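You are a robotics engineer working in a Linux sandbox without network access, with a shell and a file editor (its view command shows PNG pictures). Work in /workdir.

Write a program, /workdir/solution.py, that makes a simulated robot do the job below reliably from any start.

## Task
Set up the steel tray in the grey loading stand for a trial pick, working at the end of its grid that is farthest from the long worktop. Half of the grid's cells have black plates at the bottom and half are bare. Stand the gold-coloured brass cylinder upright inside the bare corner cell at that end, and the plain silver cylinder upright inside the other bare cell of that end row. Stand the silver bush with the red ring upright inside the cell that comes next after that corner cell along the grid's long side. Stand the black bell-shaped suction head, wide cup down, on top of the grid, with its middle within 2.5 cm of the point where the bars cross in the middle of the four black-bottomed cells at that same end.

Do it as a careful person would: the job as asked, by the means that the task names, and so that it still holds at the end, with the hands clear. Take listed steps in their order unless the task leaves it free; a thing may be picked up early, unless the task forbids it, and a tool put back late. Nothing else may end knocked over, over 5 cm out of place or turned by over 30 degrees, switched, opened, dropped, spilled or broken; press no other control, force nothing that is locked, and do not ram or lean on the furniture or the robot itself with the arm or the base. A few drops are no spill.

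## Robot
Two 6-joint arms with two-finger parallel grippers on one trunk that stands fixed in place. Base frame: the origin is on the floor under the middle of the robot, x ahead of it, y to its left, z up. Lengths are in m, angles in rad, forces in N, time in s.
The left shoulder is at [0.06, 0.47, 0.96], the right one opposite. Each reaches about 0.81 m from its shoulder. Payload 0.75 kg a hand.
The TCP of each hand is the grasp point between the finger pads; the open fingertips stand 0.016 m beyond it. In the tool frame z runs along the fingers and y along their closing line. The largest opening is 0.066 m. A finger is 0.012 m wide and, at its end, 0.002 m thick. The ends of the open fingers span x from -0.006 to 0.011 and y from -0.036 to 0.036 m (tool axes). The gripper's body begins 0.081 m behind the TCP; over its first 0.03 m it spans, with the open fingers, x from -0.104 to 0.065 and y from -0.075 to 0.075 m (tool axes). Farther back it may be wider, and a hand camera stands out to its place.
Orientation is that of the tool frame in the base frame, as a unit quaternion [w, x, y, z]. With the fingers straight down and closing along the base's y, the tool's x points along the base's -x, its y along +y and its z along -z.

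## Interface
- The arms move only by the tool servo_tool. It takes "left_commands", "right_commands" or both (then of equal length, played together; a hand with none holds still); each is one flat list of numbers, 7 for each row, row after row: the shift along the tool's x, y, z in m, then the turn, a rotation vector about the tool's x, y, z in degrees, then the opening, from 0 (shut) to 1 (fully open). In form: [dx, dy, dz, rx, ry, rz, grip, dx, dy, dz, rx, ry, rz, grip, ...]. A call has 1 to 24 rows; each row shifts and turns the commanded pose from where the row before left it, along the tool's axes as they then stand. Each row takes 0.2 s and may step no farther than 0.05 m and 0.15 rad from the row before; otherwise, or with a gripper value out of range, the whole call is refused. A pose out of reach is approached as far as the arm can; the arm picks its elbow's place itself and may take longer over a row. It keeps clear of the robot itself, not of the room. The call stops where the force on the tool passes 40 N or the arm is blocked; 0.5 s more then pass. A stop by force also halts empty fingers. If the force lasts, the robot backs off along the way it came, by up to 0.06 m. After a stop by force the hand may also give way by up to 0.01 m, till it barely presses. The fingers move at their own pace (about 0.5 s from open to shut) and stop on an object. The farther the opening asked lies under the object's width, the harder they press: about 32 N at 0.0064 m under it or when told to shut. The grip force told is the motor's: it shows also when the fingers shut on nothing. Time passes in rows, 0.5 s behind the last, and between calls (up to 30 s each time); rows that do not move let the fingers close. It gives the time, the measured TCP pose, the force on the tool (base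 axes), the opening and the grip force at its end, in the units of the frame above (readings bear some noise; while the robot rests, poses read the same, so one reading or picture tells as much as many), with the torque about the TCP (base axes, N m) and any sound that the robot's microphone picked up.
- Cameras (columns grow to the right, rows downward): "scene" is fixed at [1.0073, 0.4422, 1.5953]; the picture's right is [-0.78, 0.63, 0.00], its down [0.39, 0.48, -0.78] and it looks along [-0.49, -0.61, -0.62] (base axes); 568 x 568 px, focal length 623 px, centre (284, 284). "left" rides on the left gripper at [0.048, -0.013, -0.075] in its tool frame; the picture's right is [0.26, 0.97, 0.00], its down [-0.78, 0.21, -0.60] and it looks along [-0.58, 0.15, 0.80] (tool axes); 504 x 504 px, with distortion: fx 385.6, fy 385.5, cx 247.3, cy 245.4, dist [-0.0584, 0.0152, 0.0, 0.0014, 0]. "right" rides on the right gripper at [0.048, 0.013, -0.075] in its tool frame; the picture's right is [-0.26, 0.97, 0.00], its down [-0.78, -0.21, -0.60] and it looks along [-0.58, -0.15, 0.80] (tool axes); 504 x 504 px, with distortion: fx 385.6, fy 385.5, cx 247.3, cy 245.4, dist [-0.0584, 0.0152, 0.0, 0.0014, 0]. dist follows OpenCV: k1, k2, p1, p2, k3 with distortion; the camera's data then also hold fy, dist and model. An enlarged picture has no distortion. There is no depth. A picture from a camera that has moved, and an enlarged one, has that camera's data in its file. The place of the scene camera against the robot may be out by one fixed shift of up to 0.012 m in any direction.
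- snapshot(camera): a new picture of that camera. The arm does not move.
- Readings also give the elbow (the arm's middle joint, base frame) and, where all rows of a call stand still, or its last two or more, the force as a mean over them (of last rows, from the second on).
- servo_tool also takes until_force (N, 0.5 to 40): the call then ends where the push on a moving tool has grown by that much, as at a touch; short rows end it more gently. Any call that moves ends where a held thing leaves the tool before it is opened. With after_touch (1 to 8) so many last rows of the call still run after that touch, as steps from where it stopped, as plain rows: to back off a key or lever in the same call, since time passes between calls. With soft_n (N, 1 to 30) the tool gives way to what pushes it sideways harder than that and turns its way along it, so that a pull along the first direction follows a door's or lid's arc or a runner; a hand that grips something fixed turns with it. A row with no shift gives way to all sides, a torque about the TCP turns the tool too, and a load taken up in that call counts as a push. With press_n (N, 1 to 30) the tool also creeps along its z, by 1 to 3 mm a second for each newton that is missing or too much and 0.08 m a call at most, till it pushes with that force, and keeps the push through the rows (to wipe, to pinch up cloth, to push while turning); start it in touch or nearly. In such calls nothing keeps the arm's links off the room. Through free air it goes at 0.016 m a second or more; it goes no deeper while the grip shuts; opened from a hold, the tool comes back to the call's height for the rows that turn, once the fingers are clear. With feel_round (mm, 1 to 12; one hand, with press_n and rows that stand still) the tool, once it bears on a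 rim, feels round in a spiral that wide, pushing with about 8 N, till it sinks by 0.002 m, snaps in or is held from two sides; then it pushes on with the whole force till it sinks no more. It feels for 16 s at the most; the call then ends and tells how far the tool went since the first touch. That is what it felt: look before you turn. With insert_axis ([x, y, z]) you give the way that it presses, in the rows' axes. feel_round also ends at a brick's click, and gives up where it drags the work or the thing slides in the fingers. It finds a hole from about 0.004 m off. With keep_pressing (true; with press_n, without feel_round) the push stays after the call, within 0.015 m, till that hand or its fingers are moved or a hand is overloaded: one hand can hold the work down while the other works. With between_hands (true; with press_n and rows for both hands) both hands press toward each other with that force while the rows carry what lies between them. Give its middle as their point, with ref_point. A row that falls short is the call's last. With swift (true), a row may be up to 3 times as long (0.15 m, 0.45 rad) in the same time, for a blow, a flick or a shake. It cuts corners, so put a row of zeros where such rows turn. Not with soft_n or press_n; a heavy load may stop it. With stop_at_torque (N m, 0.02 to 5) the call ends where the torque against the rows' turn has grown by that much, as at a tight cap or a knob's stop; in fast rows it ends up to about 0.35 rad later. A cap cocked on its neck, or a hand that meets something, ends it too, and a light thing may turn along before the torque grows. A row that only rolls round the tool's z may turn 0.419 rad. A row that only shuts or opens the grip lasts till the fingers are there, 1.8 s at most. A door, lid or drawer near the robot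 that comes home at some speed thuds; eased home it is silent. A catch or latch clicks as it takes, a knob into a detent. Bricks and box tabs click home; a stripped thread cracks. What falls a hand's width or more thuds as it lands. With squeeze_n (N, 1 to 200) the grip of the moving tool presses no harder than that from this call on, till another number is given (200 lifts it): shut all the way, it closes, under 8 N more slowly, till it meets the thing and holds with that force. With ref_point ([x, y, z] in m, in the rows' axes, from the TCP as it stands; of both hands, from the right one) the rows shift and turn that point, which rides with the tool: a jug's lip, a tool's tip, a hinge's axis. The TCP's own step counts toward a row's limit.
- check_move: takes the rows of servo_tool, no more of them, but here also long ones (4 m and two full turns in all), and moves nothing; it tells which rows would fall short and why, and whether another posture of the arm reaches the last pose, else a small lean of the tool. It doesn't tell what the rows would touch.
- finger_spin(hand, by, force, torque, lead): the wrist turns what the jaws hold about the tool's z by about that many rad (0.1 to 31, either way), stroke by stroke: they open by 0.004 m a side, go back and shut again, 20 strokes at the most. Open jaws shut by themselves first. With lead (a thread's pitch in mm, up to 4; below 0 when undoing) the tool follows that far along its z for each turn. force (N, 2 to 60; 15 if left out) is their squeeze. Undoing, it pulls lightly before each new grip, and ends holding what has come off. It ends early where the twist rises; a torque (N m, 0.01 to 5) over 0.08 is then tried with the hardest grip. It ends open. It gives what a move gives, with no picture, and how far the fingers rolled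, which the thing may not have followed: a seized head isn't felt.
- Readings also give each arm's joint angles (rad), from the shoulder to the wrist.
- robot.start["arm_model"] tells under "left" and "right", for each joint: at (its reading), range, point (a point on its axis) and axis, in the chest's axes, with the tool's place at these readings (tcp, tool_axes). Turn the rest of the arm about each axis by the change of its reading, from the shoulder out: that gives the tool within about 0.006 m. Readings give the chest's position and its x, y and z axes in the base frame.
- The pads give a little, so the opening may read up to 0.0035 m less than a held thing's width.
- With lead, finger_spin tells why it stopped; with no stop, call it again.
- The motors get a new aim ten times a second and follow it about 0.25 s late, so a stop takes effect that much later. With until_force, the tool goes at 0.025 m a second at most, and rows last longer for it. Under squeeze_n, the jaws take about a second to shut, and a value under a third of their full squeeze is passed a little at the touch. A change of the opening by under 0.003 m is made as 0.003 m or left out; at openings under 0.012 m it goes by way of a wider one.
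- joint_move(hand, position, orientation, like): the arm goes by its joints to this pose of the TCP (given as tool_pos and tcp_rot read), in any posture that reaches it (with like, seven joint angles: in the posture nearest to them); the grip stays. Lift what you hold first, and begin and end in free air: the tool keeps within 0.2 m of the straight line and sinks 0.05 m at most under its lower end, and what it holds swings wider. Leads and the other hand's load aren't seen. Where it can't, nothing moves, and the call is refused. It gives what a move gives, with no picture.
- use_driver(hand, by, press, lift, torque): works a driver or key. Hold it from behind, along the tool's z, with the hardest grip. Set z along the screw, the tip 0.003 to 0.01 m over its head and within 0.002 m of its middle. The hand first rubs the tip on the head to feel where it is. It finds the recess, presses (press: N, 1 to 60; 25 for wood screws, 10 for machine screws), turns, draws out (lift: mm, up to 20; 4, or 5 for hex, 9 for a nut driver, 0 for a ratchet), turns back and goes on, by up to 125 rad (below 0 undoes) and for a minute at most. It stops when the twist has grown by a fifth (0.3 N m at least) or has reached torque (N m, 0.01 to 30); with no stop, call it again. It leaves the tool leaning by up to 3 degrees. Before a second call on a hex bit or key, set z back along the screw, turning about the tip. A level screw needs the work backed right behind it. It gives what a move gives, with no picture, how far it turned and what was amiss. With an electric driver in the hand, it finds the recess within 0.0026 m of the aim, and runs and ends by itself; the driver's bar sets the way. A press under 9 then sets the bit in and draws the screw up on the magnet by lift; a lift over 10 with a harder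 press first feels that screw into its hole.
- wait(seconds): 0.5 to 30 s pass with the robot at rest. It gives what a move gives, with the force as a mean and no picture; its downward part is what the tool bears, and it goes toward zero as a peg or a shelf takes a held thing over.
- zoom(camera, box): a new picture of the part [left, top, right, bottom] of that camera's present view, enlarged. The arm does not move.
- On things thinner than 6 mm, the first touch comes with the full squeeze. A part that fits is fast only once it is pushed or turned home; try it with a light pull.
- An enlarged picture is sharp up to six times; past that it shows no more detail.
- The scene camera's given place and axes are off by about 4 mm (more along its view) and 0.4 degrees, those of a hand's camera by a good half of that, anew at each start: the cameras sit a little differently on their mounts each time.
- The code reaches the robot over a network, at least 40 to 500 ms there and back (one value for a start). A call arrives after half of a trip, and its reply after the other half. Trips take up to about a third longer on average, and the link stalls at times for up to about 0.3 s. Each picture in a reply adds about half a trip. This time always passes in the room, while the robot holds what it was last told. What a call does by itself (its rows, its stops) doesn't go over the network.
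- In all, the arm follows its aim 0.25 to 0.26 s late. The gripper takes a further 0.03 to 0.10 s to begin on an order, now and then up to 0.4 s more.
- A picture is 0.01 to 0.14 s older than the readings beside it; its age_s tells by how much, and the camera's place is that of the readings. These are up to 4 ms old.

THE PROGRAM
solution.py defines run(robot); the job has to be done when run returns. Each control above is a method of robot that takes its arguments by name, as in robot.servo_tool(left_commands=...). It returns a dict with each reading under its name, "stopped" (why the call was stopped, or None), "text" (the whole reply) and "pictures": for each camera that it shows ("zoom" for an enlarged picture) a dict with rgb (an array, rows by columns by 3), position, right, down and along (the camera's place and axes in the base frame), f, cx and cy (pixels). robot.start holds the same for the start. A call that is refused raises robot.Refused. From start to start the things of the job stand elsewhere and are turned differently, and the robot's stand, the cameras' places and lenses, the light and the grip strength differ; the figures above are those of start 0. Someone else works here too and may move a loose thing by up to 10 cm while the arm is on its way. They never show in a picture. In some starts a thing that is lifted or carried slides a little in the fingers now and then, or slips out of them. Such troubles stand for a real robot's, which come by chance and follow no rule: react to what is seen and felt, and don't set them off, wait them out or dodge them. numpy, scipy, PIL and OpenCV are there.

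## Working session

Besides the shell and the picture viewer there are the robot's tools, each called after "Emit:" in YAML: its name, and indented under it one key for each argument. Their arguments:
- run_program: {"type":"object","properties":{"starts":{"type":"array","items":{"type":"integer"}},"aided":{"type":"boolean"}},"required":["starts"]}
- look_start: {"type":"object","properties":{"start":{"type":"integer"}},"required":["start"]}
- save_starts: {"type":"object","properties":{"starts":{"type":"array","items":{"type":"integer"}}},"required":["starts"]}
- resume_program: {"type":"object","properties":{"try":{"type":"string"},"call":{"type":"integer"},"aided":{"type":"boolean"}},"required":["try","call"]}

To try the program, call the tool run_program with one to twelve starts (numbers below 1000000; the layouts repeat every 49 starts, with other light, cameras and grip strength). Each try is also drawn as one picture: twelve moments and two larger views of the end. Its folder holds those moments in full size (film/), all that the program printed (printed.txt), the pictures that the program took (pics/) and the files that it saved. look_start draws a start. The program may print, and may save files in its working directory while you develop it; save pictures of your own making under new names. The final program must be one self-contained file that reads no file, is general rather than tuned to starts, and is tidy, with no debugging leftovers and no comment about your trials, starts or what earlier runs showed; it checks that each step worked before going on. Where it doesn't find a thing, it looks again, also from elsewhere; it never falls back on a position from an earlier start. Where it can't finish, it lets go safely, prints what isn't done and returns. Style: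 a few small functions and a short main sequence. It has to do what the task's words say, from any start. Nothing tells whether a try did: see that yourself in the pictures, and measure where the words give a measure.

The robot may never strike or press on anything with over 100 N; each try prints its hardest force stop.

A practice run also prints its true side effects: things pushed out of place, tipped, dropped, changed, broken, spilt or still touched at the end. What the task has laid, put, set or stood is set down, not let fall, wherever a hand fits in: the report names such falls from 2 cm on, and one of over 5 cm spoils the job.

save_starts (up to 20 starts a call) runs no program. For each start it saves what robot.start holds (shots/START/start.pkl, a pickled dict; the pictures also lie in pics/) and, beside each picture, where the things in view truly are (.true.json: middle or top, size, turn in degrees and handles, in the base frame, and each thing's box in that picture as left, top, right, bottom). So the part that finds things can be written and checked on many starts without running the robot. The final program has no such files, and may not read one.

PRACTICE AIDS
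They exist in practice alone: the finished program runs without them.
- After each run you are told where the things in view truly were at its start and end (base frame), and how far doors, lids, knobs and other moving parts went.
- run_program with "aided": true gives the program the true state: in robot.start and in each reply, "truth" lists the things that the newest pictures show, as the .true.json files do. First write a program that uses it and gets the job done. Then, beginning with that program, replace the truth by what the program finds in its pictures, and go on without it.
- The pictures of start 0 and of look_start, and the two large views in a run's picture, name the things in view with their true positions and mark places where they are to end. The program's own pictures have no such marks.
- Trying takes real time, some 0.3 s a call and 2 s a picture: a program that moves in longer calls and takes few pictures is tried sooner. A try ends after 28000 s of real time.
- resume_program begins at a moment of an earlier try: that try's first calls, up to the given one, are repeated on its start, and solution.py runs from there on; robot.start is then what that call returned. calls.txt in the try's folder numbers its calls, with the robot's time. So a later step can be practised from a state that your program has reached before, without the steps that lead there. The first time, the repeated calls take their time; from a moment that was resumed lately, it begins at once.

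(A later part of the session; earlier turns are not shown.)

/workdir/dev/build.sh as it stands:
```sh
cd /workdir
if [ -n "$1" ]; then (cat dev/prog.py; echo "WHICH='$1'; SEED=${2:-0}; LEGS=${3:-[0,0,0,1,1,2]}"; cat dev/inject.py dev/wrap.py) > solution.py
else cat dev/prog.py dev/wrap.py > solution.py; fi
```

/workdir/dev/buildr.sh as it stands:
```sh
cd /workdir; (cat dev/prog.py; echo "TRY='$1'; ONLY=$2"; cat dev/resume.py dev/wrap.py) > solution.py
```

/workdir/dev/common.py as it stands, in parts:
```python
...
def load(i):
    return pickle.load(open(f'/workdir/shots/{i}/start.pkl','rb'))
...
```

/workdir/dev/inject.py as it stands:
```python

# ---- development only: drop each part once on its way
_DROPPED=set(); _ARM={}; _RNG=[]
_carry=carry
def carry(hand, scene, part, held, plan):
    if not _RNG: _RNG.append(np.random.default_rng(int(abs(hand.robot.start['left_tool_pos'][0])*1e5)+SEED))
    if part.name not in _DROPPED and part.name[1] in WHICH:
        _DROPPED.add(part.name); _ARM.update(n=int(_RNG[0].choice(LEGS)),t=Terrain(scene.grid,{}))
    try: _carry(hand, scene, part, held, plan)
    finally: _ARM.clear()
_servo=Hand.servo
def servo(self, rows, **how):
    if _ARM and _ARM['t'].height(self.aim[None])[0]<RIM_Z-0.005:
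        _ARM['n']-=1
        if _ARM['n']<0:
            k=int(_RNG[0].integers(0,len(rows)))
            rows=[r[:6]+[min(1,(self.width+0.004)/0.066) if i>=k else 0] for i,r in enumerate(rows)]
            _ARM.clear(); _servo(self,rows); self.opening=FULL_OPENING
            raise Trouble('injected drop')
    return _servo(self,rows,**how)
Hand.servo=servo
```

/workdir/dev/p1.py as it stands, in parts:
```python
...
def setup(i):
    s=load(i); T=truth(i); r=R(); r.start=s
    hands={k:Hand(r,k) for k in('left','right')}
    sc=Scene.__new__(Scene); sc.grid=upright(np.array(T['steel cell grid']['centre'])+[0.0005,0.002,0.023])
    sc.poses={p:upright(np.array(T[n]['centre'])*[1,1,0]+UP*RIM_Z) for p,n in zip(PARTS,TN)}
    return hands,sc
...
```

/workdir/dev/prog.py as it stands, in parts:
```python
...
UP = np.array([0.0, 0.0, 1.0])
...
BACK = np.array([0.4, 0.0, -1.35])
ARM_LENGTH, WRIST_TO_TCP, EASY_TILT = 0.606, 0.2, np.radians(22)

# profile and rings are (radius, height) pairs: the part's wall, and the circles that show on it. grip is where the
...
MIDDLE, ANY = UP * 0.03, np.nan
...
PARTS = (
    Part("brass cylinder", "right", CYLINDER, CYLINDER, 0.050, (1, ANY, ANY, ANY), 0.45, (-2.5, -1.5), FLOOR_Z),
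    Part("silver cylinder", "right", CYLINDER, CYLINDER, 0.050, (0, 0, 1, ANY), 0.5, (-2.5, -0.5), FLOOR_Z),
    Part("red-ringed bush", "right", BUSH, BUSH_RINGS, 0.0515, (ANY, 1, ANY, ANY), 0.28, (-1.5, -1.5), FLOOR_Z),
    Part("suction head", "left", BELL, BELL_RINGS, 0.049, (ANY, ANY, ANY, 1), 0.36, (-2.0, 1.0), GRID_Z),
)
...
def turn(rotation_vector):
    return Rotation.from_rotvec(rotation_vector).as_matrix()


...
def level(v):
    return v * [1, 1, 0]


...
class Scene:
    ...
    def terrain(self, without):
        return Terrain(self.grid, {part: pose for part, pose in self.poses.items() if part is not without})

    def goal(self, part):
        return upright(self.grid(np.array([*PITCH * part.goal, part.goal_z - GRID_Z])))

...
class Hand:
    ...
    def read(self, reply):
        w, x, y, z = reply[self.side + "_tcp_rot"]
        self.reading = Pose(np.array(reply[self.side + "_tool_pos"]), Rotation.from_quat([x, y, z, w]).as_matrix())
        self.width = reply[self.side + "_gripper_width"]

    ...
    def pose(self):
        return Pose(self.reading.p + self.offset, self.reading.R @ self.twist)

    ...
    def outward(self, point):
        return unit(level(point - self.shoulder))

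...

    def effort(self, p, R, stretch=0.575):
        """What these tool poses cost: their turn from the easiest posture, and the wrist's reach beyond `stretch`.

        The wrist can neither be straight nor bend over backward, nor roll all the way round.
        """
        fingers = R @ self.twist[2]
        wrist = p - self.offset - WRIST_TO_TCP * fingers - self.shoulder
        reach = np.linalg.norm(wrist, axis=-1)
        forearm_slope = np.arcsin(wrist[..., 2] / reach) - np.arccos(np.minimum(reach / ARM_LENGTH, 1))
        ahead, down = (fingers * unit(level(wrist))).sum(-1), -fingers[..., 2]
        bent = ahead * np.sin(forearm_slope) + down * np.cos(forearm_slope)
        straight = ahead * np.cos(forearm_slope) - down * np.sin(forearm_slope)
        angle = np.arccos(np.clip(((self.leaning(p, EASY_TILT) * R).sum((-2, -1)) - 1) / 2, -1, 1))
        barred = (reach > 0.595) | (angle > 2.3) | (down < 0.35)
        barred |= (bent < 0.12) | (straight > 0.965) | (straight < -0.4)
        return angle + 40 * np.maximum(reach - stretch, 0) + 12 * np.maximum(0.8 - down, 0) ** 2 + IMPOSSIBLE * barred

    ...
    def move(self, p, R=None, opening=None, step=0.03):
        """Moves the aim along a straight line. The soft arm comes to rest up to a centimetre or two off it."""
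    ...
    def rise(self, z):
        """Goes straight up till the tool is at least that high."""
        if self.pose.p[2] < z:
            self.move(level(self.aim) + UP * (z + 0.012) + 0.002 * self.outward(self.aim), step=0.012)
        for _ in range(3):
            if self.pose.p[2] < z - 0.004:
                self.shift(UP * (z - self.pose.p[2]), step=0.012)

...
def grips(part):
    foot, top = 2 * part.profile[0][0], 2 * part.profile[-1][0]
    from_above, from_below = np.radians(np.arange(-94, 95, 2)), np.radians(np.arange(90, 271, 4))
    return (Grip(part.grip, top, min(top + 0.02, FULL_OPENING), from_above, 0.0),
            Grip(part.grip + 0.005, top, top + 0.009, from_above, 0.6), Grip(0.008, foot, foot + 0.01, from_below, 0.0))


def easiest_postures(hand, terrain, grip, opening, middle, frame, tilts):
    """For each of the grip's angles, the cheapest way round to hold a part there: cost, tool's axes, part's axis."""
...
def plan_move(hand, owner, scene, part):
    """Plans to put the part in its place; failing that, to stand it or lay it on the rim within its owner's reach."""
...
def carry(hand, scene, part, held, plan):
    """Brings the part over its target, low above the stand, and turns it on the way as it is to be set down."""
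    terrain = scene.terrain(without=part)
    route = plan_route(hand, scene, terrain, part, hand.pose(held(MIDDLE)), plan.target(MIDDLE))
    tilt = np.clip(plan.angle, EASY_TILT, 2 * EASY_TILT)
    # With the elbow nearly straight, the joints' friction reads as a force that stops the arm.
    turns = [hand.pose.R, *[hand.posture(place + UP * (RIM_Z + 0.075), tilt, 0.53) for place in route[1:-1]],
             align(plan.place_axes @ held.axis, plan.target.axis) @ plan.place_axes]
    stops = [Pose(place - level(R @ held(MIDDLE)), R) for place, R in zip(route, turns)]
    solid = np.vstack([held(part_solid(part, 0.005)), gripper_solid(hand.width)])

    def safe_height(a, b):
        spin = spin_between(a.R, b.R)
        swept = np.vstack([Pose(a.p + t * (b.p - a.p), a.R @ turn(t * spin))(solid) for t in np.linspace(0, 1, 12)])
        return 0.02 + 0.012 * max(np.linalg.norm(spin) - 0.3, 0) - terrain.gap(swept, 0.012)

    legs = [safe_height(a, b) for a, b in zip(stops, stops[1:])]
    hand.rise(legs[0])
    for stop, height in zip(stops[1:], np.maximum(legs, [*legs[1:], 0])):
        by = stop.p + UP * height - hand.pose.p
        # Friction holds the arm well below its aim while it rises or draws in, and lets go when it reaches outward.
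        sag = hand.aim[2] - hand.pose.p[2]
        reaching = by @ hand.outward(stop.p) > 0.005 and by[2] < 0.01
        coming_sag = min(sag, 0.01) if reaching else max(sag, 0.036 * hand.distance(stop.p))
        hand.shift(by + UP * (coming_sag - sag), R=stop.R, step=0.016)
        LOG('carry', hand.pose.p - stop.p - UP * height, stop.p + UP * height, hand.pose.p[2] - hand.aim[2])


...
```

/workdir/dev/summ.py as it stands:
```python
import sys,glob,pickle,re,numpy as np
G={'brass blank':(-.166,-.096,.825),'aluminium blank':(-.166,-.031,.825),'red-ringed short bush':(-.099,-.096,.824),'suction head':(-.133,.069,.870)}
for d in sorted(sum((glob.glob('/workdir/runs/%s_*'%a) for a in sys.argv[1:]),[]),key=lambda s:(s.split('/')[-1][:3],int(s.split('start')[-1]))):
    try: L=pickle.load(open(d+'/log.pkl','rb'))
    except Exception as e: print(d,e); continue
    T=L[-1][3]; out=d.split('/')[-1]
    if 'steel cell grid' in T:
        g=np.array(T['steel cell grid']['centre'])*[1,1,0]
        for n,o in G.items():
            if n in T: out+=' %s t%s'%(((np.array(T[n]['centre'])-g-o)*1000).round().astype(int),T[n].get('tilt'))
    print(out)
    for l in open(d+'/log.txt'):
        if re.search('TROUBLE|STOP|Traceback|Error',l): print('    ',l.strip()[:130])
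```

Emit:
run_program:
  starts: [19,47,48,1,3,11]
  aided: true

```text
start 19: the program ran to its end; ended at 210 s after 173 calls; force stops 0; side effects: none; picture: runs/023_start19/film.png
truly, at the start (base frame, m): red-ringed short bush middle [0.506, -0.284, 0.889], turned 79.0 degrees; second outer open grid cell top [0.599, -0.098, 0.795], turned 90.0 degrees; aluminium blank middle [0.708, -0.277, 0.89], turned -11.0 degrees; first inner open grid cell top [0.532, -0.033, 0.795], turned 90.0 degrees; brass blank middle [0.431, -0.252, 0.89], turned 67.0 degrees; first outer open grid cell top [0.532, -0.098, 0.795], turned 90.0 degrees; suction head middle [0.489, 0.281, 0.89], turned 139.0 degrees; steel cell grid middle [0.698, -0.002, 0.817], turned 90.0 degrees; vent button middle [0.489, 0.281, 0.922], slid to -0.0 (shut 0.0, open 0.003); black nest plate middle [0.599, 0.063, 0.8], turned 90.0 degrees
truly, at the end (base frame, m): red-ringed short bush middle [0.602, -0.099, 0.824], turned 90.0 degrees; second outer open grid cell top [0.599, -0.098, 0.795], turned 90.0 degrees; aluminium blank middle [0.538, -0.035, 0.825], turned 7.0 degrees; first inner open grid cell top [0.532, -0.033, 0.795], turned 90.0 degrees; brass blank middle [0.534, -0.1, 0.825], turned 77.0 degrees; first outer open grid cell top [0.532, -0.098, 0.795], turned 90.0 degrees; suction head middle [0.566, 0.062, 0.87], turned 128.0 degrees; steel cell grid middle [0.696, -0.003, 0.817], turned 90.0 degrees
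truly, parts that move: vent button slides from 0 (shut) to 3 (open) mm: -0 at the start, -0 to -0 on the way, -0 at the end; sliding carrier plate slides from 0 (shut) to 240 (open) mm: 0 at the start, 0 to 0 on the way, 0 at the end

start 47: the program ran to its end; ended at 308 s after 240 calls; force stops 4, the hardest at 40 N; side effects: none; picture: runs/023_start47/film.png
truly, at the start (base frame, m): red-ringed short bush middle [0.515, -0.263, 0.889], turned 83.0 degrees; second outer open grid cell top [0.599, -0.098, 0.795], turned 90.0 degrees; aluminium blank middle [0.649, -0.259, 0.89], turned 105.0 degrees; first inner open grid cell top [0.532, -0.033, 0.795], turned 90.0 degrees; brass blank middle [0.391, -0.246, 0.89], turned 52.0 degrees; first outer open grid cell top [0.532, -0.098, 0.795], turned 90.0 degrees; suction head middle [0.517, 0.268, 0.89], turned 84.0 degrees; steel cell grid middle [0.698, -0.002, 0.817], turned 90.0 degrees; vent button middle [0.517, 0.268, 0.922], slid to -0.0 (shut 0.0, open 0.003); black nest plate middle [0.599, 0.063, 0.8], turned 90.0 degrees
truly, at the end (base frame, m): red-ringed short bush middle [0.597, -0.097, 0.824], turned 93.0 degrees; second outer open grid cell top [0.599, -0.098, 0.795], turned 90.0 degrees; aluminium blank middle [0.532, -0.033, 0.825], turned 125.0 degrees; first inner open grid cell top [0.532, -0.033, 0.795], turned 90.0 degrees; brass blank middle [0.534, -0.097, 0.825], turned 66.0 degrees; first outer open grid cell top [0.532, -0.098, 0.795], turned 90.0 degrees; suction head middle [0.562, 0.065, 0.87], turned 62.0 degrees; steel cell grid middle [0.698, -0.001, 0.817], turned 90.0 degrees
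truly, parts that move: vent button slides from 0 (shut) to 3 (open) mm: -0 at the start, -0 to -0 on the way, -0 at the end; sliding carrier plate slides from 0 (shut) to 240 (open) mm: 0 at the start, 0 to 0 on the way, 0 at the end

start 48: the program ran to its end; ended at 242 s after 177 calls; force stops 0; side effects: none; picture: runs/023_start48/film.png
truly, at the start (base frame, m): red-ringed short bush middle [0.51, -0.296, 0.889], turned -22.0 degrees; second outer open grid cell top [0.599, -0.098, 0.795], turned 90.0 degrees; aluminium blank middle [0.66, -0.271, 0.89], turned 149.0 degrees; first inner open grid cell top [0.532, -0.033, 0.795], turned 90.0 degrees; brass blank middle [0.405, -0.29, 0.89], turned 139.0 degrees; first outer open grid cell top [0.532, -0.098, 0.795], turned 90.0 degrees; suction head middle [0.473, 0.262, 0.89], turned 10.0 degrees; steel cell grid middle [0.698, -0.002, 0.817], turned 90.0 degrees; vent button middle [0.473, 0.262, 0.922], slid to -0.0 (shut 0.0, open 0.003); black nest plate middle [0.599, 0.063, 0.8], turned 90.0 degrees
truly, at the end (base frame, m): red-ringed short bush middle [0.601, -0.098, 0.824], turned -12.0 degrees; second outer open grid cell top [0.599, -0.098, 0.795], turned 90.0 degrees; aluminium blank middle [0.534, -0.031, 0.825], turned 170.0 degrees; first inner open grid cell top [0.532, -0.033, 0.795], turned 90.0 degrees; brass blank middle [0.533, -0.097, 0.825], turned 149.0 degrees; first outer open grid cell top [0.532, -0.098, 0.795], turned 90.0 degrees; suction head middle [0.568, 0.062, 0.87], turned -1.0 degrees; steel cell grid middle [0.698, -0.002, 0.817], turned 90.0 degrees
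truly, parts that move: vent button slides from 0 (shut) to 3 (open) mm: -0 at the start, -0 to -0 on the way, -0 at the end; sliding carrier plate slides from 0 (shut) to 240 (open) mm: 0 at the start, 0 to 0 on the way, 0 at the end

start 1: the program ran to its end; ended at 223 s after 183 calls; force stops 0; side effects: none; picture: runs/023_start1/film.png
truly, at the start (base frame, m): red-ringed short bush middle [0.496, -0.329, 0.889], turned 121.0 degrees; second outer open grid cell top [0.599, -0.148, 0.795], turned 90.0 degrees; aluminium blank middle [0.695, -0.295, 0.89], turned 39.0 degrees; first inner open grid cell top [0.532, -0.083, 0.795], turned 90.0 degrees; brass blank middle [0.34, -0.289, 0.89], turned 40.0 degrees; first outer open grid cell top [0.532, -0.148, 0.795], turned 90.0 degrees; suction head middle [0.537, 0.207, 0.89], turned 40.0 degrees; steel cell grid middle [0.698, -0.052, 0.817], turned 90.0 degrees; vent button middle [0.537, 0.207, 0.922], slid to -0.0 (shut 0.0, open 0.003); black nest plate middle [0.599, 0.013, 0.8], turned 90.0 degrees
truly, at the end (base frame, m): red-ringed short bush middle [0.601, -0.147, 0.824], turned 132.0 degrees; second outer open grid cell top [0.599, -0.148, 0.795], turned 90.0 degrees; aluminium blank middle [0.535, -0.082, 0.825], turned 68.0 degrees; brass blank middle [0.535, -0.149, 0.825], turned 40.0 degrees; first outer open grid cell top [0.532, -0.148, 0.795], turned 90.0 degrees; suction head middle [0.567, 0.013, 0.87], turned 29.0 degrees; steel cell grid middle [0.697, -0.052, 0.817], turned 90.0 degrees
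truly, parts that move: vent button slides from 0 (shut) to 3 (open) mm: -0 at the start, -0 to -0 on the way, -0 at the end; sliding carrier plate slides from 0 (shut) to 240 (open) mm: 0 at the start, 0 to 0 on the way, 0 at the end

start 3: the program ran to its end; ended at 229 s after 185 calls; force stops 0; side effects: none; picture: runs/023_start3/film.png
truly, at the start (base frame, m): red-ringed short bush middle [0.5, -0.239, 0.889], turned -87.0 degrees; second outer open grid cell top [0.649, -0.098, 0.795], turned 90.0 degrees; aluminium blank middle [0.573, -0.281, 0.89], turned -129.0 degrees; first inner open grid cell top [0.582, -0.033, 0.795], turned 90.0 degrees; brass blank middle [0.433, -0.262, 0.89], turned 25.0 degrees; first outer open grid cell top [0.582, -0.098, 0.795], turned 90.0 degrees; suction head middle [0.519, 0.257, 0.89], turned 4.0 degrees; steel cell grid middle [0.748, -0.002, 0.817], turned 90.0 degrees; vent button middle [0.519, 0.257, 0.922], slid to -0.0 (shut 0.0, open 0.003)
truly, at the end (base frame, m): red-ringed short bush middle [0.65, -0.1, 0.824], turned -87.0 degrees; second outer open grid cell top [0.649, -0.098, 0.795], turned 90.0 degrees; aluminium blank middle [0.585, -0.033, 0.825], turned -110.0 degrees; first inner open grid cell top [0.582, -0.033, 0.795], turned 90.0 degrees; brass blank middle [0.584, -0.098, 0.825], turned 46.0 degrees; first outer open grid cell top [0.582, -0.098, 0.795], turned 90.0 degrees; suction head middle [0.619, 0.061, 0.87], turned -16.0 degrees; steel cell grid middle [0.748, -0.003, 0.817], turned 90.0 degrees
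truly, parts that move: vent button slides from 0 (shut) to 3 (open) mm: -0 at the start, -0 to -0 on the way, -0 at the end; sliding carrier plate slides from 0 (shut) to 240 (open) mm: 0 at the start, 0 to 0 on the way, 0 at the end

start 11: the program ran to its end; ended at 286 s after 200 calls; force stops 0; side effects: none; picture: runs/023_start11/film.png
truly, at the start (base frame, m): red-ringed short bush middle [0.418, -0.277, 0.889], turned 88.0 degrees; second outer open grid cell top [0.599, -0.098, 0.795], turned 90.0 degrees; aluminium blank middle [0.508, -0.297, 0.89], turned -150.0 degrees; brass blank middle [0.343, -0.162, 0.89], turned 62.0 degrees; suction head middle [0.47, 0.286, 0.89], turned -110.0 degrees; steel cell grid middle [0.698, -0.002, 0.817], turned 90.0 degrees; vent button middle [0.47, 0.286, 0.922], slid to -0.0 (shut 0.0, open 0.003); black nest plate middle [0.599, 0.063, 0.8], turned 90.0 degrees
truly, at the end (base frame, m): red-ringed short bush middle [0.601, -0.096, 0.824], turned 100.0 degrees; second outer open grid cell top [0.599, -0.098, 0.795], turned 90.0 degrees; aluminium blank middle [0.534, -0.032, 0.825], turned -130.0 degrees; brass blank middle [0.532, -0.096, 0.825], turned 50.0 degrees; suction head middle [0.566, 0.063, 0.87], turned -133.0 degrees; steel cell grid middle [0.698, -0.002, 0.817], turned 90.0 degrees
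truly, parts that move: vent button slides from 0 (shut) to 3 (open) mm: -0 at the start, -0 to -0 on the way, -0 at the end; sliding carrier plate slides from 0 (shut) to 240 (open) mm: 0 at the start, 0 to 0 on the way, 0 at the end
```

```bash
cd /workdir; python dev/summ.py 023 | grep -v "TROUBLE.*stopped"; python dev/c1.py 023 | sed -n '1,5p;19,23p'; python -c "
import pickle,numpy as np
L=pickle.load(open('runs/023_start47/log.pkl','rb'))
S=[i for i,l in enumerate(L) if l[2].get('stopped')]
for i in sorted({j for s in S for j in range(s-2,s+2)}):
    n,k,r,T=L[i]
    if 'right_tool_pos' in r: print(i,n[:5],np.array(k.get('right_commands',[0]*7)).reshape(-1,7)[:,:6].sum(0).round(3),r['right_tool_pos'],r['right_contact_force'],r['right_joint angles'][1:6:2],T['brass blank']['centre'],T['aluminium blank']['centre'],'STOP' if r['stopped'] else '')
"
```

```text
023_start1 [ 4 -1  0] t0 [4 1 0] t0 [3 1 0] t0 [ 3 -4  0] t0
     126.5 #104 TROUBLE it is not where it was expected
023_start3 [2 1 0] t0 [3 1 0] t0 [ 1 -1  0] t0 [ 4 -5  0] t0
     31.5 #22 TROUBLE it is not where it was expected
023_start11 [0 2 0] t0 [2 1 0] t0 [2 2 0] t0 [ 1 -4  0] t0
     160.0 #109 STOP stopped in row 3 (right hand): the held thing left the tool; the commanded pose is now the measured one
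023_start19 [ 4 -1  0] t0 [ 8 -1  0] t0 [5 0 0] t0 [ 3 -4  0] t0
023_start47 [2 0 0] t0 [ 0 -1  0] t0 [-2  0  0] t0 [-3 -3  0] t0
     203.7 #158 STOP stopped in row 1 (left hand): the held thing left the tool; the commanded pose is now the measured one
     250.1 #198 STOP stopped in row 1 (left hand): the force on the tool passed its limit at 40 N (the readings are from after the stop
     251.1 #199 STOP stopped in row 2 (left hand): the force on the tool passed its limit at 40 N (the readings are from after the stop
     252.2 #200 STOP stopped in row 3 (left hand): the force on the tool passed its limit at 40 N (the readings are from after the stop
     253.7 #201 STOP stopped in row 3 (left hand): the force on the tool passed its limit at 40 N (the readings are from after the stop
023_start48 [1 1 0] t0 [2 2 0] t0 [2 0 0] t0 [ 3 -5  0] t0
err -11.5 radial    -7 dq  -186 prev dq     7 lag -33.4 dist 0.62 F 29.1 47 74
err  -7.4 radial    29 dq   116 prev dq    76 lag -17.4 dist 0.57 F 26.7 47 39
err  -7.4 radial    35 dq   168 prev dq   116 lag -17.4 dist 0.60 F 33.0 47 40
err  -7.2 radial     8 dq     0 prev dq    -6 lag -17.2 dist 0.62 F 13.5 47 76
err  -6.6 radial    25 dq    76 prev dq    71 lag -16.6 dist 0.54 F 24.2 47 38
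err  12.9 radial    34 dq    70 prev dq    -3 lag   2.9 dist 0.53 F 17.6 47 182
err  15.2 radial    48 dq    81 prev dq   -11 lag  -3.2 dist 0.44 F 18.0 48 31
err  16.1 radial    -7 dq  -171 prev dq   -11 lag  -7.3 dist 0.64 F 26.2 47 221
err  39.6 radial    -5 dq   107 prev dq  -171 lag  16.3 dist 0.64 F 28.7 47 222
144 [-5.985 -1.1   -0.1    2.05  10.27 ] [20.33310096 29.56734676 35.50949929]
156 servo [0 0 0 0 0 0] [0.2774, -0.4156, 1.0646] [4.3, 0.8, 0.5] [-0.571, 2.087, 1.443] [0.534, -0.097, 0.825] [0.532, -0.033, 0.825] 
157 servo [0 0 0 0 0 0] [0.2774, -0.4156, 1.0647] [3.2, 1.4, -0.3] [-0.571, 2.087, 1.443] [0.534, -0.097, 0.825] [0.532, -0.033, 0.825] 
158 servo [0 0 0 0 0 0] [0.277, -0.4152, 1.0646] [-1.8, 0.7, -2.8] [-0.571, 2.087, 1.443] [0.534, -0.097, 0.825] [0.532, -0.033, 0.825] STOP
159 servo [0 0 0 0 0 0] [0.277, -0.4152, 1.0647] [-2.5, 0.9, -3.0] [-0.571, 2.087, 1.443] [0.534, -0.097, 0.825] [0.532, -0.033, 0.825] 
196 servo [0 0 0 0 0 0] [0.277, -0.4152, 1.0648] [-0.5, -0.9, 0.4] [-0.569, 2.086, 1.445] [0.534, -0.097, 0.825] [0.532, -0.033, 0.825] 
197 servo [0 0 0 0 0 0] [0.277, -0.4152, 1.0648] [-0.9, -0.1, -0.2] [-0.569, 2.086, 1.445] [0.534, -0.097, 0.825] [0.532, -0.033, 0.825] 
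198 servo [0 0 0 0 0 0] [0.277, -0.4152, 1.0648] [-0.4, -1.0, 0.0] [-0.569, 2.086, 1.445] [0.534, -0.097, 0.825] [0.532, -0.033, 0.825] STOP
199 servo [0 0 0 0 0 0] [0.277, -0.4152, 1.0648] [0.3, 0.2, -0.3] [-0.569, 2.086, 1.445] [0.534, -0.097, 0.825] [0.532, -0.033, 0.825] STOP
200 servo [0 0 0 0 0 0] [0.277, -0.4152, 1.0648] [-0.6, 0.2, 0.2] [-0.569, 2.086, 1.445] [0.534, -0.097, 0.825] [0.532, -0.033, 0.825] STOP
201 servo [0 0 0 0 0 0] [0.277, -0.4152, 1.0648] [-0.5, -0.4, 0.1] [-0.569, 2.086, 1.445] [0.534, -0.097, 0.825] [0.532, -0.033, 0.825] STOP
202 servo [0. 0. 0. 0. 0. 0.] [0.277, -0.4152, 1.0648] [-0.5, 0.5, 0.5] [-0.569, 2.086, 1.445] [0.534, -0.097, 0.825] [0.532, -0.033, 0.825] 
```

```bash
cd /workdir && python -c "
import pickle,numpy as np
L=pickle.load(open('runs/023_start47/log.pkl','rb'))
for i in list(range(186,208))+list(range(217,232)):
    n,k,r,T=L[i]
    if 'left_tool_pos' in r: print(i,np.array(k.get('left_commands',[0]*7)).reshape(-1,7)[:,:6].sum(0).round(3).tolist(),r['left_tool_pos'],r['left_contact_force'],r['left_joint angles'][1:6:2],T['suction head']['centre'],T['suction head']['tilt'],'STOP' if r['stopped'] else '')
"; sed -n '/#18[0-9] carry/,/#23[0-9] /p' runs/023_start47/log.txt | grep -v "recognise\|truth\|SHORT" | cut -c1-130
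```

```text
186 [-0.028, -0.035, 0.017, 1.849, 6.159, 2.716] [0.5671, 0.0601, 0.9282] [-22.5, 18.6, -5.5] [0.813, 0.819, 1.023] [0.565, 0.062, 0.896] 4 
188 [-0.002, -0.0, -0.004, -1.903, 4.287, 0.805] [0.5678, 0.0588, 0.9327] [-26.0, 21.9, -5.5] [0.904, 0.609, 1.21] [0.565, 0.064, 0.902] 0 
189 [0.001, 0.002, 0.003, 0.0, 0.0, 0.0] [0.5679, 0.0587, 0.9316] [-11.4, 9.7, 0.0] [0.913, 0.599, 1.216] [0.565, 0.064, 0.9] 1 
190 [0.005, 0.002, 0.013, 0.0, 0.0, 0.0] [0.57, 0.0579, 0.9175] [7.0, -5.7, 4.6] [0.92, 0.632, 1.173] [0.566, 0.062, 0.885] 4 
191 [0.007, 0.001, 0.01, 0.0, 0.0, 0.0] [0.5697, 0.0584, 0.9039] [19.8, -17.2, 11.0] [0.922, 0.674, 1.134] [0.566, 0.063, 0.871] 4 
192 [0.002, 0.0, 0.004, 0.0, 0.0, 0.0] [0.5699, 0.0585, 0.9039] [18.7, -16.5, 12.7] [0.913, 0.693, 1.115] [0.566, 0.062, 0.871] 4 
193 [0.002, 0.0, 0.004, 0.0, 0.0, 0.0] [0.5704, 0.0583, 0.9036] [17.7, -14.7, 13.7] [0.908, 0.703, 1.105] [0.567, 0.062, 0.871] 4 
194 [-0.003, -0.0, -0.007, 0.0, 0.0, 0.0] [0.5702, 0.0586, 0.9039] [-13.7, 10.1, -1.0] [0.906, 0.705, 1.103] [0.567, 0.062, 0.871] 4 
195 [0.0, 0.0, 0.0, 0.0, 0.0, 0.0] [0.5689, 0.0598, 0.9041] [0.8, -2.1, 3.5] [0.908, 0.702, 1.117] [0.565, 0.061, 0.87] 0 
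196 [-0.022, -0.0, -0.045, 0.0, 0.0, 0.0] [0.5695, 0.0594, 0.951] [-24.4, 19.3, -5.9] [0.939, 0.482, 1.306] [0.565, 0.061, 0.87] 0 
197 [-0.018, -0.0, -0.037, 0.0, 0.0, 0.0] [0.5693, 0.06, 0.9738] [-15.0, 12.2, -3.6] [0.988, 0.311, 1.422] [0.565, 0.061, 0.87] 0 
198 [-0.003, 0.0, -0.006, 0.0, 0.0, 0.0] [0.5629, 0.065, 0.9422] [10.8, -8.7, -1.3] [1.009, 0.356, 1.438] [0.565, 0.061, 0.87] 0 STOP
199 [-0.019, -0.0, -0.047, 0.0, 0.0, 0.0] [0.5571, 0.0688, 0.9297] [17.8, -14.4, -1.7] [1.037, 0.335, 1.485] [0.565, 0.061, 0.87] 0 STOP
200 [-0.02, -0.001, -0.06, 0.0, 0.0, 0.0] [0.5513, 0.0738, 0.9238] [18.9, -15.2, 0.4] [1.037, 0.346, 1.517] [0.565, 0.061, 0.87] 0 STOP
201 [-0.019, -0.001, -0.068, 0.0, 0.0, 0.0] [0.5468, 0.0771, 0.9249] [18.1, -12.9, -0.5] [1.035, 0.342, 1.548] [0.565, 0.061, 0.87] 0 STOP
202 [0, 0, 0, 0, 0, 0] [0.5462, 0.0778, 0.9194] [23.3, -19.2, 0.4] [1.028, 0.374, 1.531] [0.565, 0.061, 0.87] 0 
217 [0.0, 0.0, 0.0, 0.0, 0.0, 0.0] [0.5678, 0.0588, 0.9058] [10.1, -9.4, 7.7] [0.819, 0.892, 0.927] [0.566, 0.06, 0.87] 0 
220 [-0.023, -0.002, -0.039, 0.0, 0.0, 0.0] [0.5668, 0.0597, 0.9415] [-17.9, 15.0, -7.0] [0.808, 0.785, 1.059] [0.566, 0.062, 0.906] 1 
221 [0.001, -0.001, -0.014, -0.225, -14.113, 0.707] [0.5607, 0.0638, 0.9367] [20.1, -16.6, -2.3] [0.637, 1.194, 0.616] [0.562, 0.058, 0.899] 11 
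222 [0.003, 0.003, -0.002, 0.923, 15.135, -1.113] [0.5587, 0.0694, 0.9602] [-22.8, 16.5, -5.7] [0.744, 0.84, 1.077] [0.558, 0.072, 0.924] 1 
224 [-0.01, 0.001, 0.009, 0.0, 0.0, 0.0] [0.569, 0.0619, 0.9561] [-25.9, 19.5, -7.3] [0.824, 0.707, 1.133] [0.568, 0.065, 0.92] 2 
225 [0.005, -0.001, 0.01, 0.0, 0.0, 0.0] [0.571, 0.0608, 0.9508] [3.0, -2.0, 5.8] [0.829, 0.717, 1.112] [0.569, 0.063, 0.915] 1 
226 [0.01, -0.001, 0.015, 0.0, 0.0, 0.0] [0.5698, 0.0603, 0.9273] [9.3, -5.9, 5.6] [0.836, 0.78, 1.051] [0.568, 0.063, 0.891] 2 
227 [0.004, -0.0, 0.005, 0.0, 0.0, 0.0] [0.5683, 0.0603, 0.9168] [12.2, -9.1, 3.5] [0.838, 0.808, 1.026] [0.566, 0.063, 0.881] 2 
228 [0.003, 0.001, 0.007, 0.0, 0.0, 0.0] [0.5682, 0.0604, 0.9093] [12.0, -8.0, 3.5] [0.84, 0.831, 1.0] [0.566, 0.063, 0.873] 2 
229 [0.002, 0.0, 0.004, 0.0, 0.0, 0.0] [0.5683, 0.0606, 0.9065] [18.3, -13.9, 8.6] [0.838, 0.843, 0.986] [0.566, 0.063, 0.871] 2 
230 [0.002, 0.0, 0.004, 0.0, 0.0, 0.0] [0.5683, 0.0606, 0.9064] [17.3, -13.4, 9.1] [0.834, 0.853, 0.976] [0.566, 0.063, 0.871] 2 
231 [-0.007, -0.001, -0.014, 0.0, 0.0, 0.0] [0.5657, 0.0624, 0.9067] [-5.4, 2.9, -5.9] [0.833, 0.852, 0.997] [0.564, 0.065, 0.871] 1 
 232.2 #183 carry [ 1.9  0.6 12.9] [0.533 0.229 0.936] 0.002931
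 233.4 #184 carry [ 1.5 -0.7  0.1] [0.546 0.187 0.935] 0.002996
 234.6 #185 carry [-1.8  1.8 -0.2] [0.559 0.145 0.935] 0.002761
 235.8 #186 carry [-0.2  1.4 -1.6] [0.558 0.102 0.918] 0.001209
 237.2 #187 carry [ 1.9 -0.9  0.6] [0.56  0.056 0.918] 0.001858
 237.2 #188 inhand [-0.9 -0.7 -0.7] [4.7 2.3 0. ] 0.5261
 237.2 #188 grid [-3.   0.1  2.6] [0.8 0.7 0.4] 0.5707 353
 237.2 #188 lean [4.4 1.7 0. ]
 240.5 #190 down [-1.3 -1.  31.1] 0.029 0.00345
 241.5 #191 down [ 0.8 -1.8 17. ] 0.017 0.003471
 242.5 #192 down [ 0.5 -1.3  3.4] 0.005 0.00187
 243.4 #193 touch [0.562 0.053 0.897] 0.00587
 244.2 #194 touch [0.562 0.053 0.897] 0.00957
 250.1 #198 STOP stopped in row 1 (left hand): the force on the tool passed its limit at 40 N (the readings are from after the sto
 250.1 #199 TROUBLE stopped in row 1 (left hand): the force on the tool passed its limit at 40 N (the readings are from after the 
 251.1 #199 STOP stopped in row 2 (left hand): the force on the tool passed its limit at 40 N (the readings are from after the sto
 252.2 #200 STOP stopped in row 3 (left hand): the force on the tool passed its limit at 40 N (the readings are from after the sto
 253.7 #201 STOP stopped in row 3 (left hand): the force on the tool passed its limit at 40 N (the readings are from after the sto
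 261.9 #211 grid [ 7.7 -7.1  8.8] [-0.4 -2.2  0.2] 0.4566 682
 261.9 #211 plan 0.2263 0.049 26 pick [ 0.35 -0.27 -0.9 ] [-0.68  0.58 -0.44] to [0.557 0.058 0.84 ] [-0. -0.  1.] [ 0.34 -0.28 -0
 276.8 #214 sight suction head [ 6.3 -4.4 15.1] [-1.3  0.3 -0. ] 0.6593
 279.1 #216 sight suction head [ 0.3  0.  -1.8] [-0.6 -1.   0. ] 0.6489
 281.3 #217 miss [-0.5 -0.1 -0.8]
 282.9 #219 sight suction head [ 1.3 -0.2 -0.8] [-0.1 -1.   0. ] 0.5948
 282.9 #219 held [ 1.9 -0.2  0.9] 0.0554
 286.7 #222 carry [ 0.5 -1.8 16.1] [0.56  0.053 0.923] -0.007301
 288.0 #223 carry [-0.9  0.7 39.6] [0.559 0.056 0.923] 0.01629
 288.0 #224 inhand [ 0.7  0.1 -0.1] [ 0.4 -0.7  0. ] 0.5024
 288.0 #224 grid [-8.   7.4 -8.8] [ 0.4  2.2 -0.4] 0.5564 305
 288.0 #224 lean [ 0.3 -1.4 -0. ]
 290.4 #225 down [ 0.6  1.2 52.2] 0.053 0.01601
 291.4 #226 down [ 2.8  0.  46.9] 0.041 0.02191
 292.6 #227 down [ 1.4 -0.4 23.4] 0.029 0.01628
 293.4 #228 down [-0.3 -0.3 12.9] 0.017 0.01219
 294.3 #229 down [-0.4 -0.2  5.4] 0.005 0.01262
 295.3 #230 touch [0.56  0.056 0.9  ] 0.01382
```

```bash
cd /workdir && python - <<'E'
s=open('dev/prog.py').read()
def rep(a,b,n=1):
    global s
    assert s.count(a)==n,(a,s.count(a))
    s=s.replace(a,b)
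rep('''        """Goes straight up till the tool is at least that high."""
        if self.pose.p[2] < z:
            self.move(level(self.aim) + UP * (z + 0.012) + 0.002 * self.outward(self.aim), step=0.012)
''','''        """Goes straight up till the tool is at least that high, leaning outward as far as spares the elbow."""
        if self.pose.p[2] < z:
            top, leans = level(self.aim) + UP * (z + 0.012), np.radians(np.arange(20))
            R = turn(np.outer(leans, np.cross(self.outward(top), UP))) @ self.command.R @ self.twist
            self.move(top + 0.002 * self.outward(top), R[np.argmin(self.effort(top, R) + 2 * leans)], step=0.012)
''')
rep('stretch=0.575','stretch=STRETCH',2)
rep('''ARM_LENGTH, WRIST_TO_TCP, EASY_TILT = 0.606, 0.2, np.radians(22)
''','''
# The arm. With its wrist farther than STRETCH from the shoulder, the joints' friction reads as a force that stops it.
ARM_LENGTH, STRETCH, WRIST_TO_TCP, EASY_TILT = 0.606, 0.56, 0.2, np.radians(22)
''')
rep('''    # With the elbow nearly straight, the joints' friction reads as a force that stops the arm.
''','')
rep('tilt, 0.53) for','tilt, STRETCH - 0.03) for')
open('dev/prog.py','w').write(s)
E
cd dev; export OMP_NUM_THREADS=1 OPENBLAS_NUM_THREADS=1; (python p1.py 0 > /tmp/p10.txt & python p1.py 1 > /tmp/p11.txt; wait); sort -n /tmp/p10.txt /tmp/p11.txt | sed 's/ y-\?[0-9]* > y-\?[0-9]*//g' | awk 'NR%3==0 || /RIM|NONE|tight/'
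```

```text
 2 |  r0.37 g22 c0.5 |  r0.55 g28 c0.8 |  r0.42 g32 c0.9 |  r0.52 g32 c0.8 1.7
 5 |  r0.44 g26 c0.6 |  r0.66 g40 c1.2 |  r0.51 g40 c1.1 |  r0.52 g24 c0.6 1.0
 8 |  r0.39 g28 c0.7 |  r0.57 g40 c1.2 |  r0.49 g44 c1.6 |  r0.53 g44 c1.4 1.5
11 |  r0.42 g22 c0.5 |  r0.48 g28 c0.8 |  r0.41 g32 c0.9 |  r0.45 g32 c0.9 1.3
14 |  r0.31 g22 c0.6 |  r0.63 g29 c0.9 |  r0.55 g32 c0.7 |  r0.53 g32 c0.7 1.4
17 |  r0.40 g28 c0.8 |  r0.55 g40 c1.1 |  r0.49 g44 c1.6 |  r0.51 g44 c1.5 1.1
20 |  r0.36 g22 c0.6 |  r0.59 g29 c0.8 |  r0.48 g32 c0.8 |  r0.47 g32 c0.8 1.2
23 |  r0.35 g22 c0.6 |  r0.49 g29 c0.8 |  r0.42 g32 c0.9 |  r0.45 g32 c0.8 1.4
26 |  r0.39 g22 c0.5 |  r0.50 g29 c0.8 |  r0.41 g32 c0.9 |  r0.43 g32 c0.8 1.3
29 |  r0.39 g22 c0.5 |  r0.62 g28 c0.8 |  r0.47 g32 c0.8 |  r0.55 g32 c0.7 1.0
32 |  r0.35 g22 c0.6 |  r0.62 g28 c0.8 |  r0.53 g32 c0.7 |  r0.46 g32 c0.8 1.1
35 |  r0.43 g26 c0.7 |  r0.65 g40 c1.2 |  r0.41 g40 c1.4 |  r0.38 g24 c0.7 1.2
38 |  r0.40 g22 c0.5 |  r0.63 g29 c0.9 |  r0.59 g32 c0.7 |  r0.48 g32 c0.8 1.4
41 |  r0.35 g22 c0.6 |  r0.65 g36 c1.1 |  r0.52 g32 c0.8 |  r0.44 g32 c0.8 1.0
44 |  r0.38 g22 c0.5 |  r0.64 g32 c1.0 |  r0.48 g32 c0.8 |  r0.55 g32 c0.8 1.5
47 |  r0.40 g22 c0.5 |  r0.63 g28 c0.8 |  r0.50 g32 c0.8 |  r0.50 g32 c0.8 1.2
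```

```bash
cd /workdir/dev && cat > p3.py <<'E'
from p1 import *
rng=np.random.default_rng(int(sys.argv[1]))
for i in (3,8,17,5,35,36,19,41)[int(sys.argv[1])::2]:
    res=[]
    for n in range(8):
        hands,sc=setup(i); row=[]
        for h in hands.values(): h.twist=turn(np.radians(rng.normal(size=3)*3)); h.offset=rng.normal(size=3)*0.008
        for p in PARTS:
            h=hands[p.side]
            try:
                pl=plan_move(h,h,sc,p); ok=np.linalg.norm(pl.target.p-sc.goal(p).p)<.01
                g=grips(p)[0]
                put=easiest_postures(h,sc.terrain(p),g,g.width+.006,sc.goal(p)(MIDDLE),np.eye(3),g.angles)[0].min()
                row.append((ok,put,pl.cost))
            except Trouble: row.append((0,99,99))
            sc.poses[p]=sc.goal(p)
        res.append(row)
    res=np.array(res,float); print(i,res[...,0].mean(0),res[...,1].max(0).round(2),res[...,2].max(0).round(2),flush=True)
E
export OMP_NUM_THREADS=1 OPENBLAS_NUM_THREADS=1; (python p3.py 0 & python p3.py 1; wait)
```

```text
8 [1. 1. 1. 1.] [0.23 0.47 0.66 0.65] [0.94 1.42 1.86 1.76]
3 [1. 1. 1. 1.] [0.15 0.43 0.82 0.65] [0.7  1.33 1.9  1.74]
5 [1. 1. 1. 1.] [0.14 0.39 0.47 0.2 ] [0.7  1.31 1.32 0.84]
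17 [1. 1. 1. 1.] [0.25 0.52 0.86 0.81] [0.96 1.43 2.08 2.12]
36 [1. 1. 1. 1.] [0.19 0.45 0.69 0.88] [0.98 1.38 1.82 2.28]
35 [1. 1. 1. 1.] [0.27 0.73 0.86 0.17] [1.03 1.93 2.13 0.83]
41 [1. 1. 1. 1.] [0.03 0.18 0.25 0.23] [0.59 1.28 0.87 0.89]
19 [1. 1. 1. 1.] [0.03 0.22 0.26 0.29] [0.42 1.68 0.93 1.06]
```

```bash
cd /workdir && sh dev/build.sh rieu 1
```

```text
(no output)
```

Emit:
run_program:
  starts: [3,5,26,47]
  aided: true

```text
start 3: the program ran to its end; ended at 1158 s after 516 calls; force stops 0; side effects: bush tipped; picture: runs/024_start3/film.png
truly, at the start (base frame, m): red-ringed short bush middle [0.5, -0.239, 0.889], turned -87.0 degrees; second outer open grid cell top [0.649, -0.098, 0.795], turned 90.0 degrees; aluminium blank middle [0.573, -0.281, 0.89], turned -129.0 degrees; first inner open grid cell top [0.582, -0.033, 0.795], turned 90.0 degrees; brass blank middle [0.433, -0.262, 0.89], turned 25.0 degrees; first outer open grid cell top [0.582, -0.098, 0.795], turned 90.0 degrees; suction head middle [0.519, 0.257, 0.89], turned 4.0 degrees; steel cell grid middle [0.748, -0.002, 0.817], turned 90.0 degrees; vent button middle [0.519, 0.257, 0.922], slid to -0.0 (shut 0.0, open 0.003)
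truly, at the end (base frame, m): second outer open grid cell top [0.649, -0.098, 0.795], turned 90.0 degrees; aluminium blank middle [0.587, -0.033, 0.825], turned -62.0 degrees; first inner open grid cell top [0.582, -0.033, 0.795], turned 90.0 degrees; brass blank middle [0.585, -0.098, 0.825], turned -1.0 degrees; first outer open grid cell top [0.582, -0.098, 0.795], turned 90.0 degrees; suction head middle [0.616, 0.064, 0.87], turned 3.0 degrees; steel cell grid middle [0.747, -0.003, 0.817], turned 90.0 degrees
truly, parts that move: vent button slides from 0 (shut) to 3 (open) mm: -0 at the start, -0 to -0 on the way, -0 at the end; sliding carrier plate slides from 0 (shut) to 240 (open) mm: 0 at the start, 0 to 0.1 on the way, 0.1 at the end
Not done: the red-ringed bush is not in its place

start 5: the program ran to its end; ended at 655 s after 376 calls; force stops 0; side effects: none; picture: runs/024_start5/film.png
truly, at the start (base frame, m): red-ringed short bush middle [0.498, -0.204, 0.889], turned 114.0 degrees; second outer open grid cell top [0.599, -0.048, 0.795], turned 90.0 degrees; aluminium blank middle [0.672, -0.218, 0.89], turned -152.0 degrees; first inner open grid cell top [0.532, 0.017, 0.795], turned 90.0 degrees; brass blank middle [0.412, -0.212, 0.89], turned 7.0 degrees; first outer open grid cell top [0.532, -0.048, 0.795], turned 90.0 degrees; suction head middle [0.558, 0.336, 0.89], turned -120.0 degrees; steel cell grid middle [0.698, 0.048, 0.817], turned 90.0 degrees; vent button middle [0.558, 0.336, 0.922], slid to -0.0 (shut 0.0, open 0.003); black nest plate middle [0.599, 0.113, 0.8], turned 90.0 degrees
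truly, at the end (base frame, m): red-ringed short bush middle [0.599, -0.046, 0.824], turned 117.0 degrees; second outer open grid cell top [0.599, -0.048, 0.795], turned 90.0 degrees; aluminium blank middle [0.533, 0.016, 0.825], turned -111.0 degrees; brass blank middle [0.532, -0.048, 0.825], turned 1.0 degrees; suction head middle [0.566, 0.112, 0.87], turned -13.0 degrees; steel cell grid middle [0.698, 0.047, 0.817], turned 90.0 degrees
truly, parts that move: vent button slides from 0 (shut) to 3 (open) mm: -0 at the start, -0 to -0 on the way, -0 at the end; sliding carrier plate slides from 0 (shut) to 240 (open) mm: 0 at the start, 0 to 0 on the way, 0 at the end

start 26: the program ran to its end; ended at 1016 s after 490 calls; force stops 0; side effects: suction head tipped; picture: runs/024_start26/film.png
truly, at the start (base frame, m): red-ringed short bush middle [0.426, -0.291, 0.889], turned 115.0 degrees; second outer open grid cell top [0.599, -0.098, 0.795], turned 90.0 degrees; aluminium blank middle [0.514, -0.251, 0.89], turned -20.0 degrees; brass blank middle [0.345, -0.203, 0.89], turned 71.0 degrees; suction head middle [0.43, 0.247, 0.89], turned -179.0 degrees; steel cell grid middle [0.698, -0.001, 0.817], turned 90.0 degrees; vent button middle [0.43, 0.247, 0.922], slid to -0.0 (shut 0.0, open 0.003); black nest plate middle [0.599, 0.064, 0.8], turned 90.0 degrees
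truly, at the end (base frame, m): red-ringed short bush middle [0.6, -0.097, 0.824], turned 122.0 degrees; second outer open grid cell top [0.599, -0.098, 0.795], turned 90.0 degrees; aluminium blank middle [0.534, -0.034, 0.825], turned 121.0 degrees; brass blank middle [0.544, -0.089, 0.825], turned -34.0 degrees; first outer open grid cell top [0.532, -0.098, 0.795], turned 90.0 degrees; steel cell grid middle [0.699, -0.001, 0.817], turned 90.0 degrees
truly, parts that move: vent button slides from 0 (shut) to 3 (open) mm: -0 at the start, -0 to -0 on the way, -0 at the end; sliding carrier plate slides from 0 (shut) to 240 (open) mm: 0 at the start, 0 to 0.1 on the way, 0.1 at the end
Not done: the suction head is not in its place

start 47: the program ran to its end; ended at 799 s after 448 calls; force stops 0; side effects: blank tipped; picture: runs/024_start47/film.png
truly, at the start (base frame, m): red-ringed short bush middle [0.515, -0.263, 0.889], turned 83.0 degrees; second outer open grid cell top [0.599, -0.098, 0.795], turned 90.0 degrees; aluminium blank middle [0.649, -0.259, 0.89], turned 105.0 degrees; first inner open grid cell top [0.532, -0.033, 0.795], turned 90.0 degrees; brass blank middle [0.391, -0.246, 0.89], turned 52.0 degrees; first outer open grid cell top [0.532, -0.098, 0.795], turned 90.0 degrees; suction head middle [0.517, 0.268, 0.89], turned 84.0 degrees; steel cell grid middle [0.698, -0.002, 0.817], turned 90.0 degrees; vent button middle [0.517, 0.268, 0.922], slid to -0.0 (shut 0.0, open 0.003); black nest plate middle [0.599, 0.063, 0.8], turned 90.0 degrees
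truly, at the end (base frame, m): red-ringed short bush middle [0.6, -0.095, 0.824], turned 46.0 degrees; second outer open grid cell top [0.599, -0.098, 0.795], turned 90.0 degrees; aluminium blank middle [0.667, -0.18, 0.848], turned 105.0 degrees; first inner open grid cell top [0.532, -0.033, 0.795], turned 90.0 degrees; brass blank middle [0.533, -0.096, 0.825], turned 49.0 degrees; first outer open grid cell top [0.532, -0.098, 0.795], turned 90.0 degrees; suction head middle [0.566, 0.064, 0.87], turned 74.0 degrees; steel cell grid middle [0.698, -0.001, 0.817], turned 90.0 degrees
truly, parts that move: vent button slides from 0 (shut) to 3 (open) mm: -0 at the start, -0 to -0 on the way, -0 at the end; sliding carrier plate slides from 0 (shut) to 240 (open) mm: 0 at the start, 0 to 0.1 on the way, 0.1 at the end
Not done: the silver cylinder is not in its place
```

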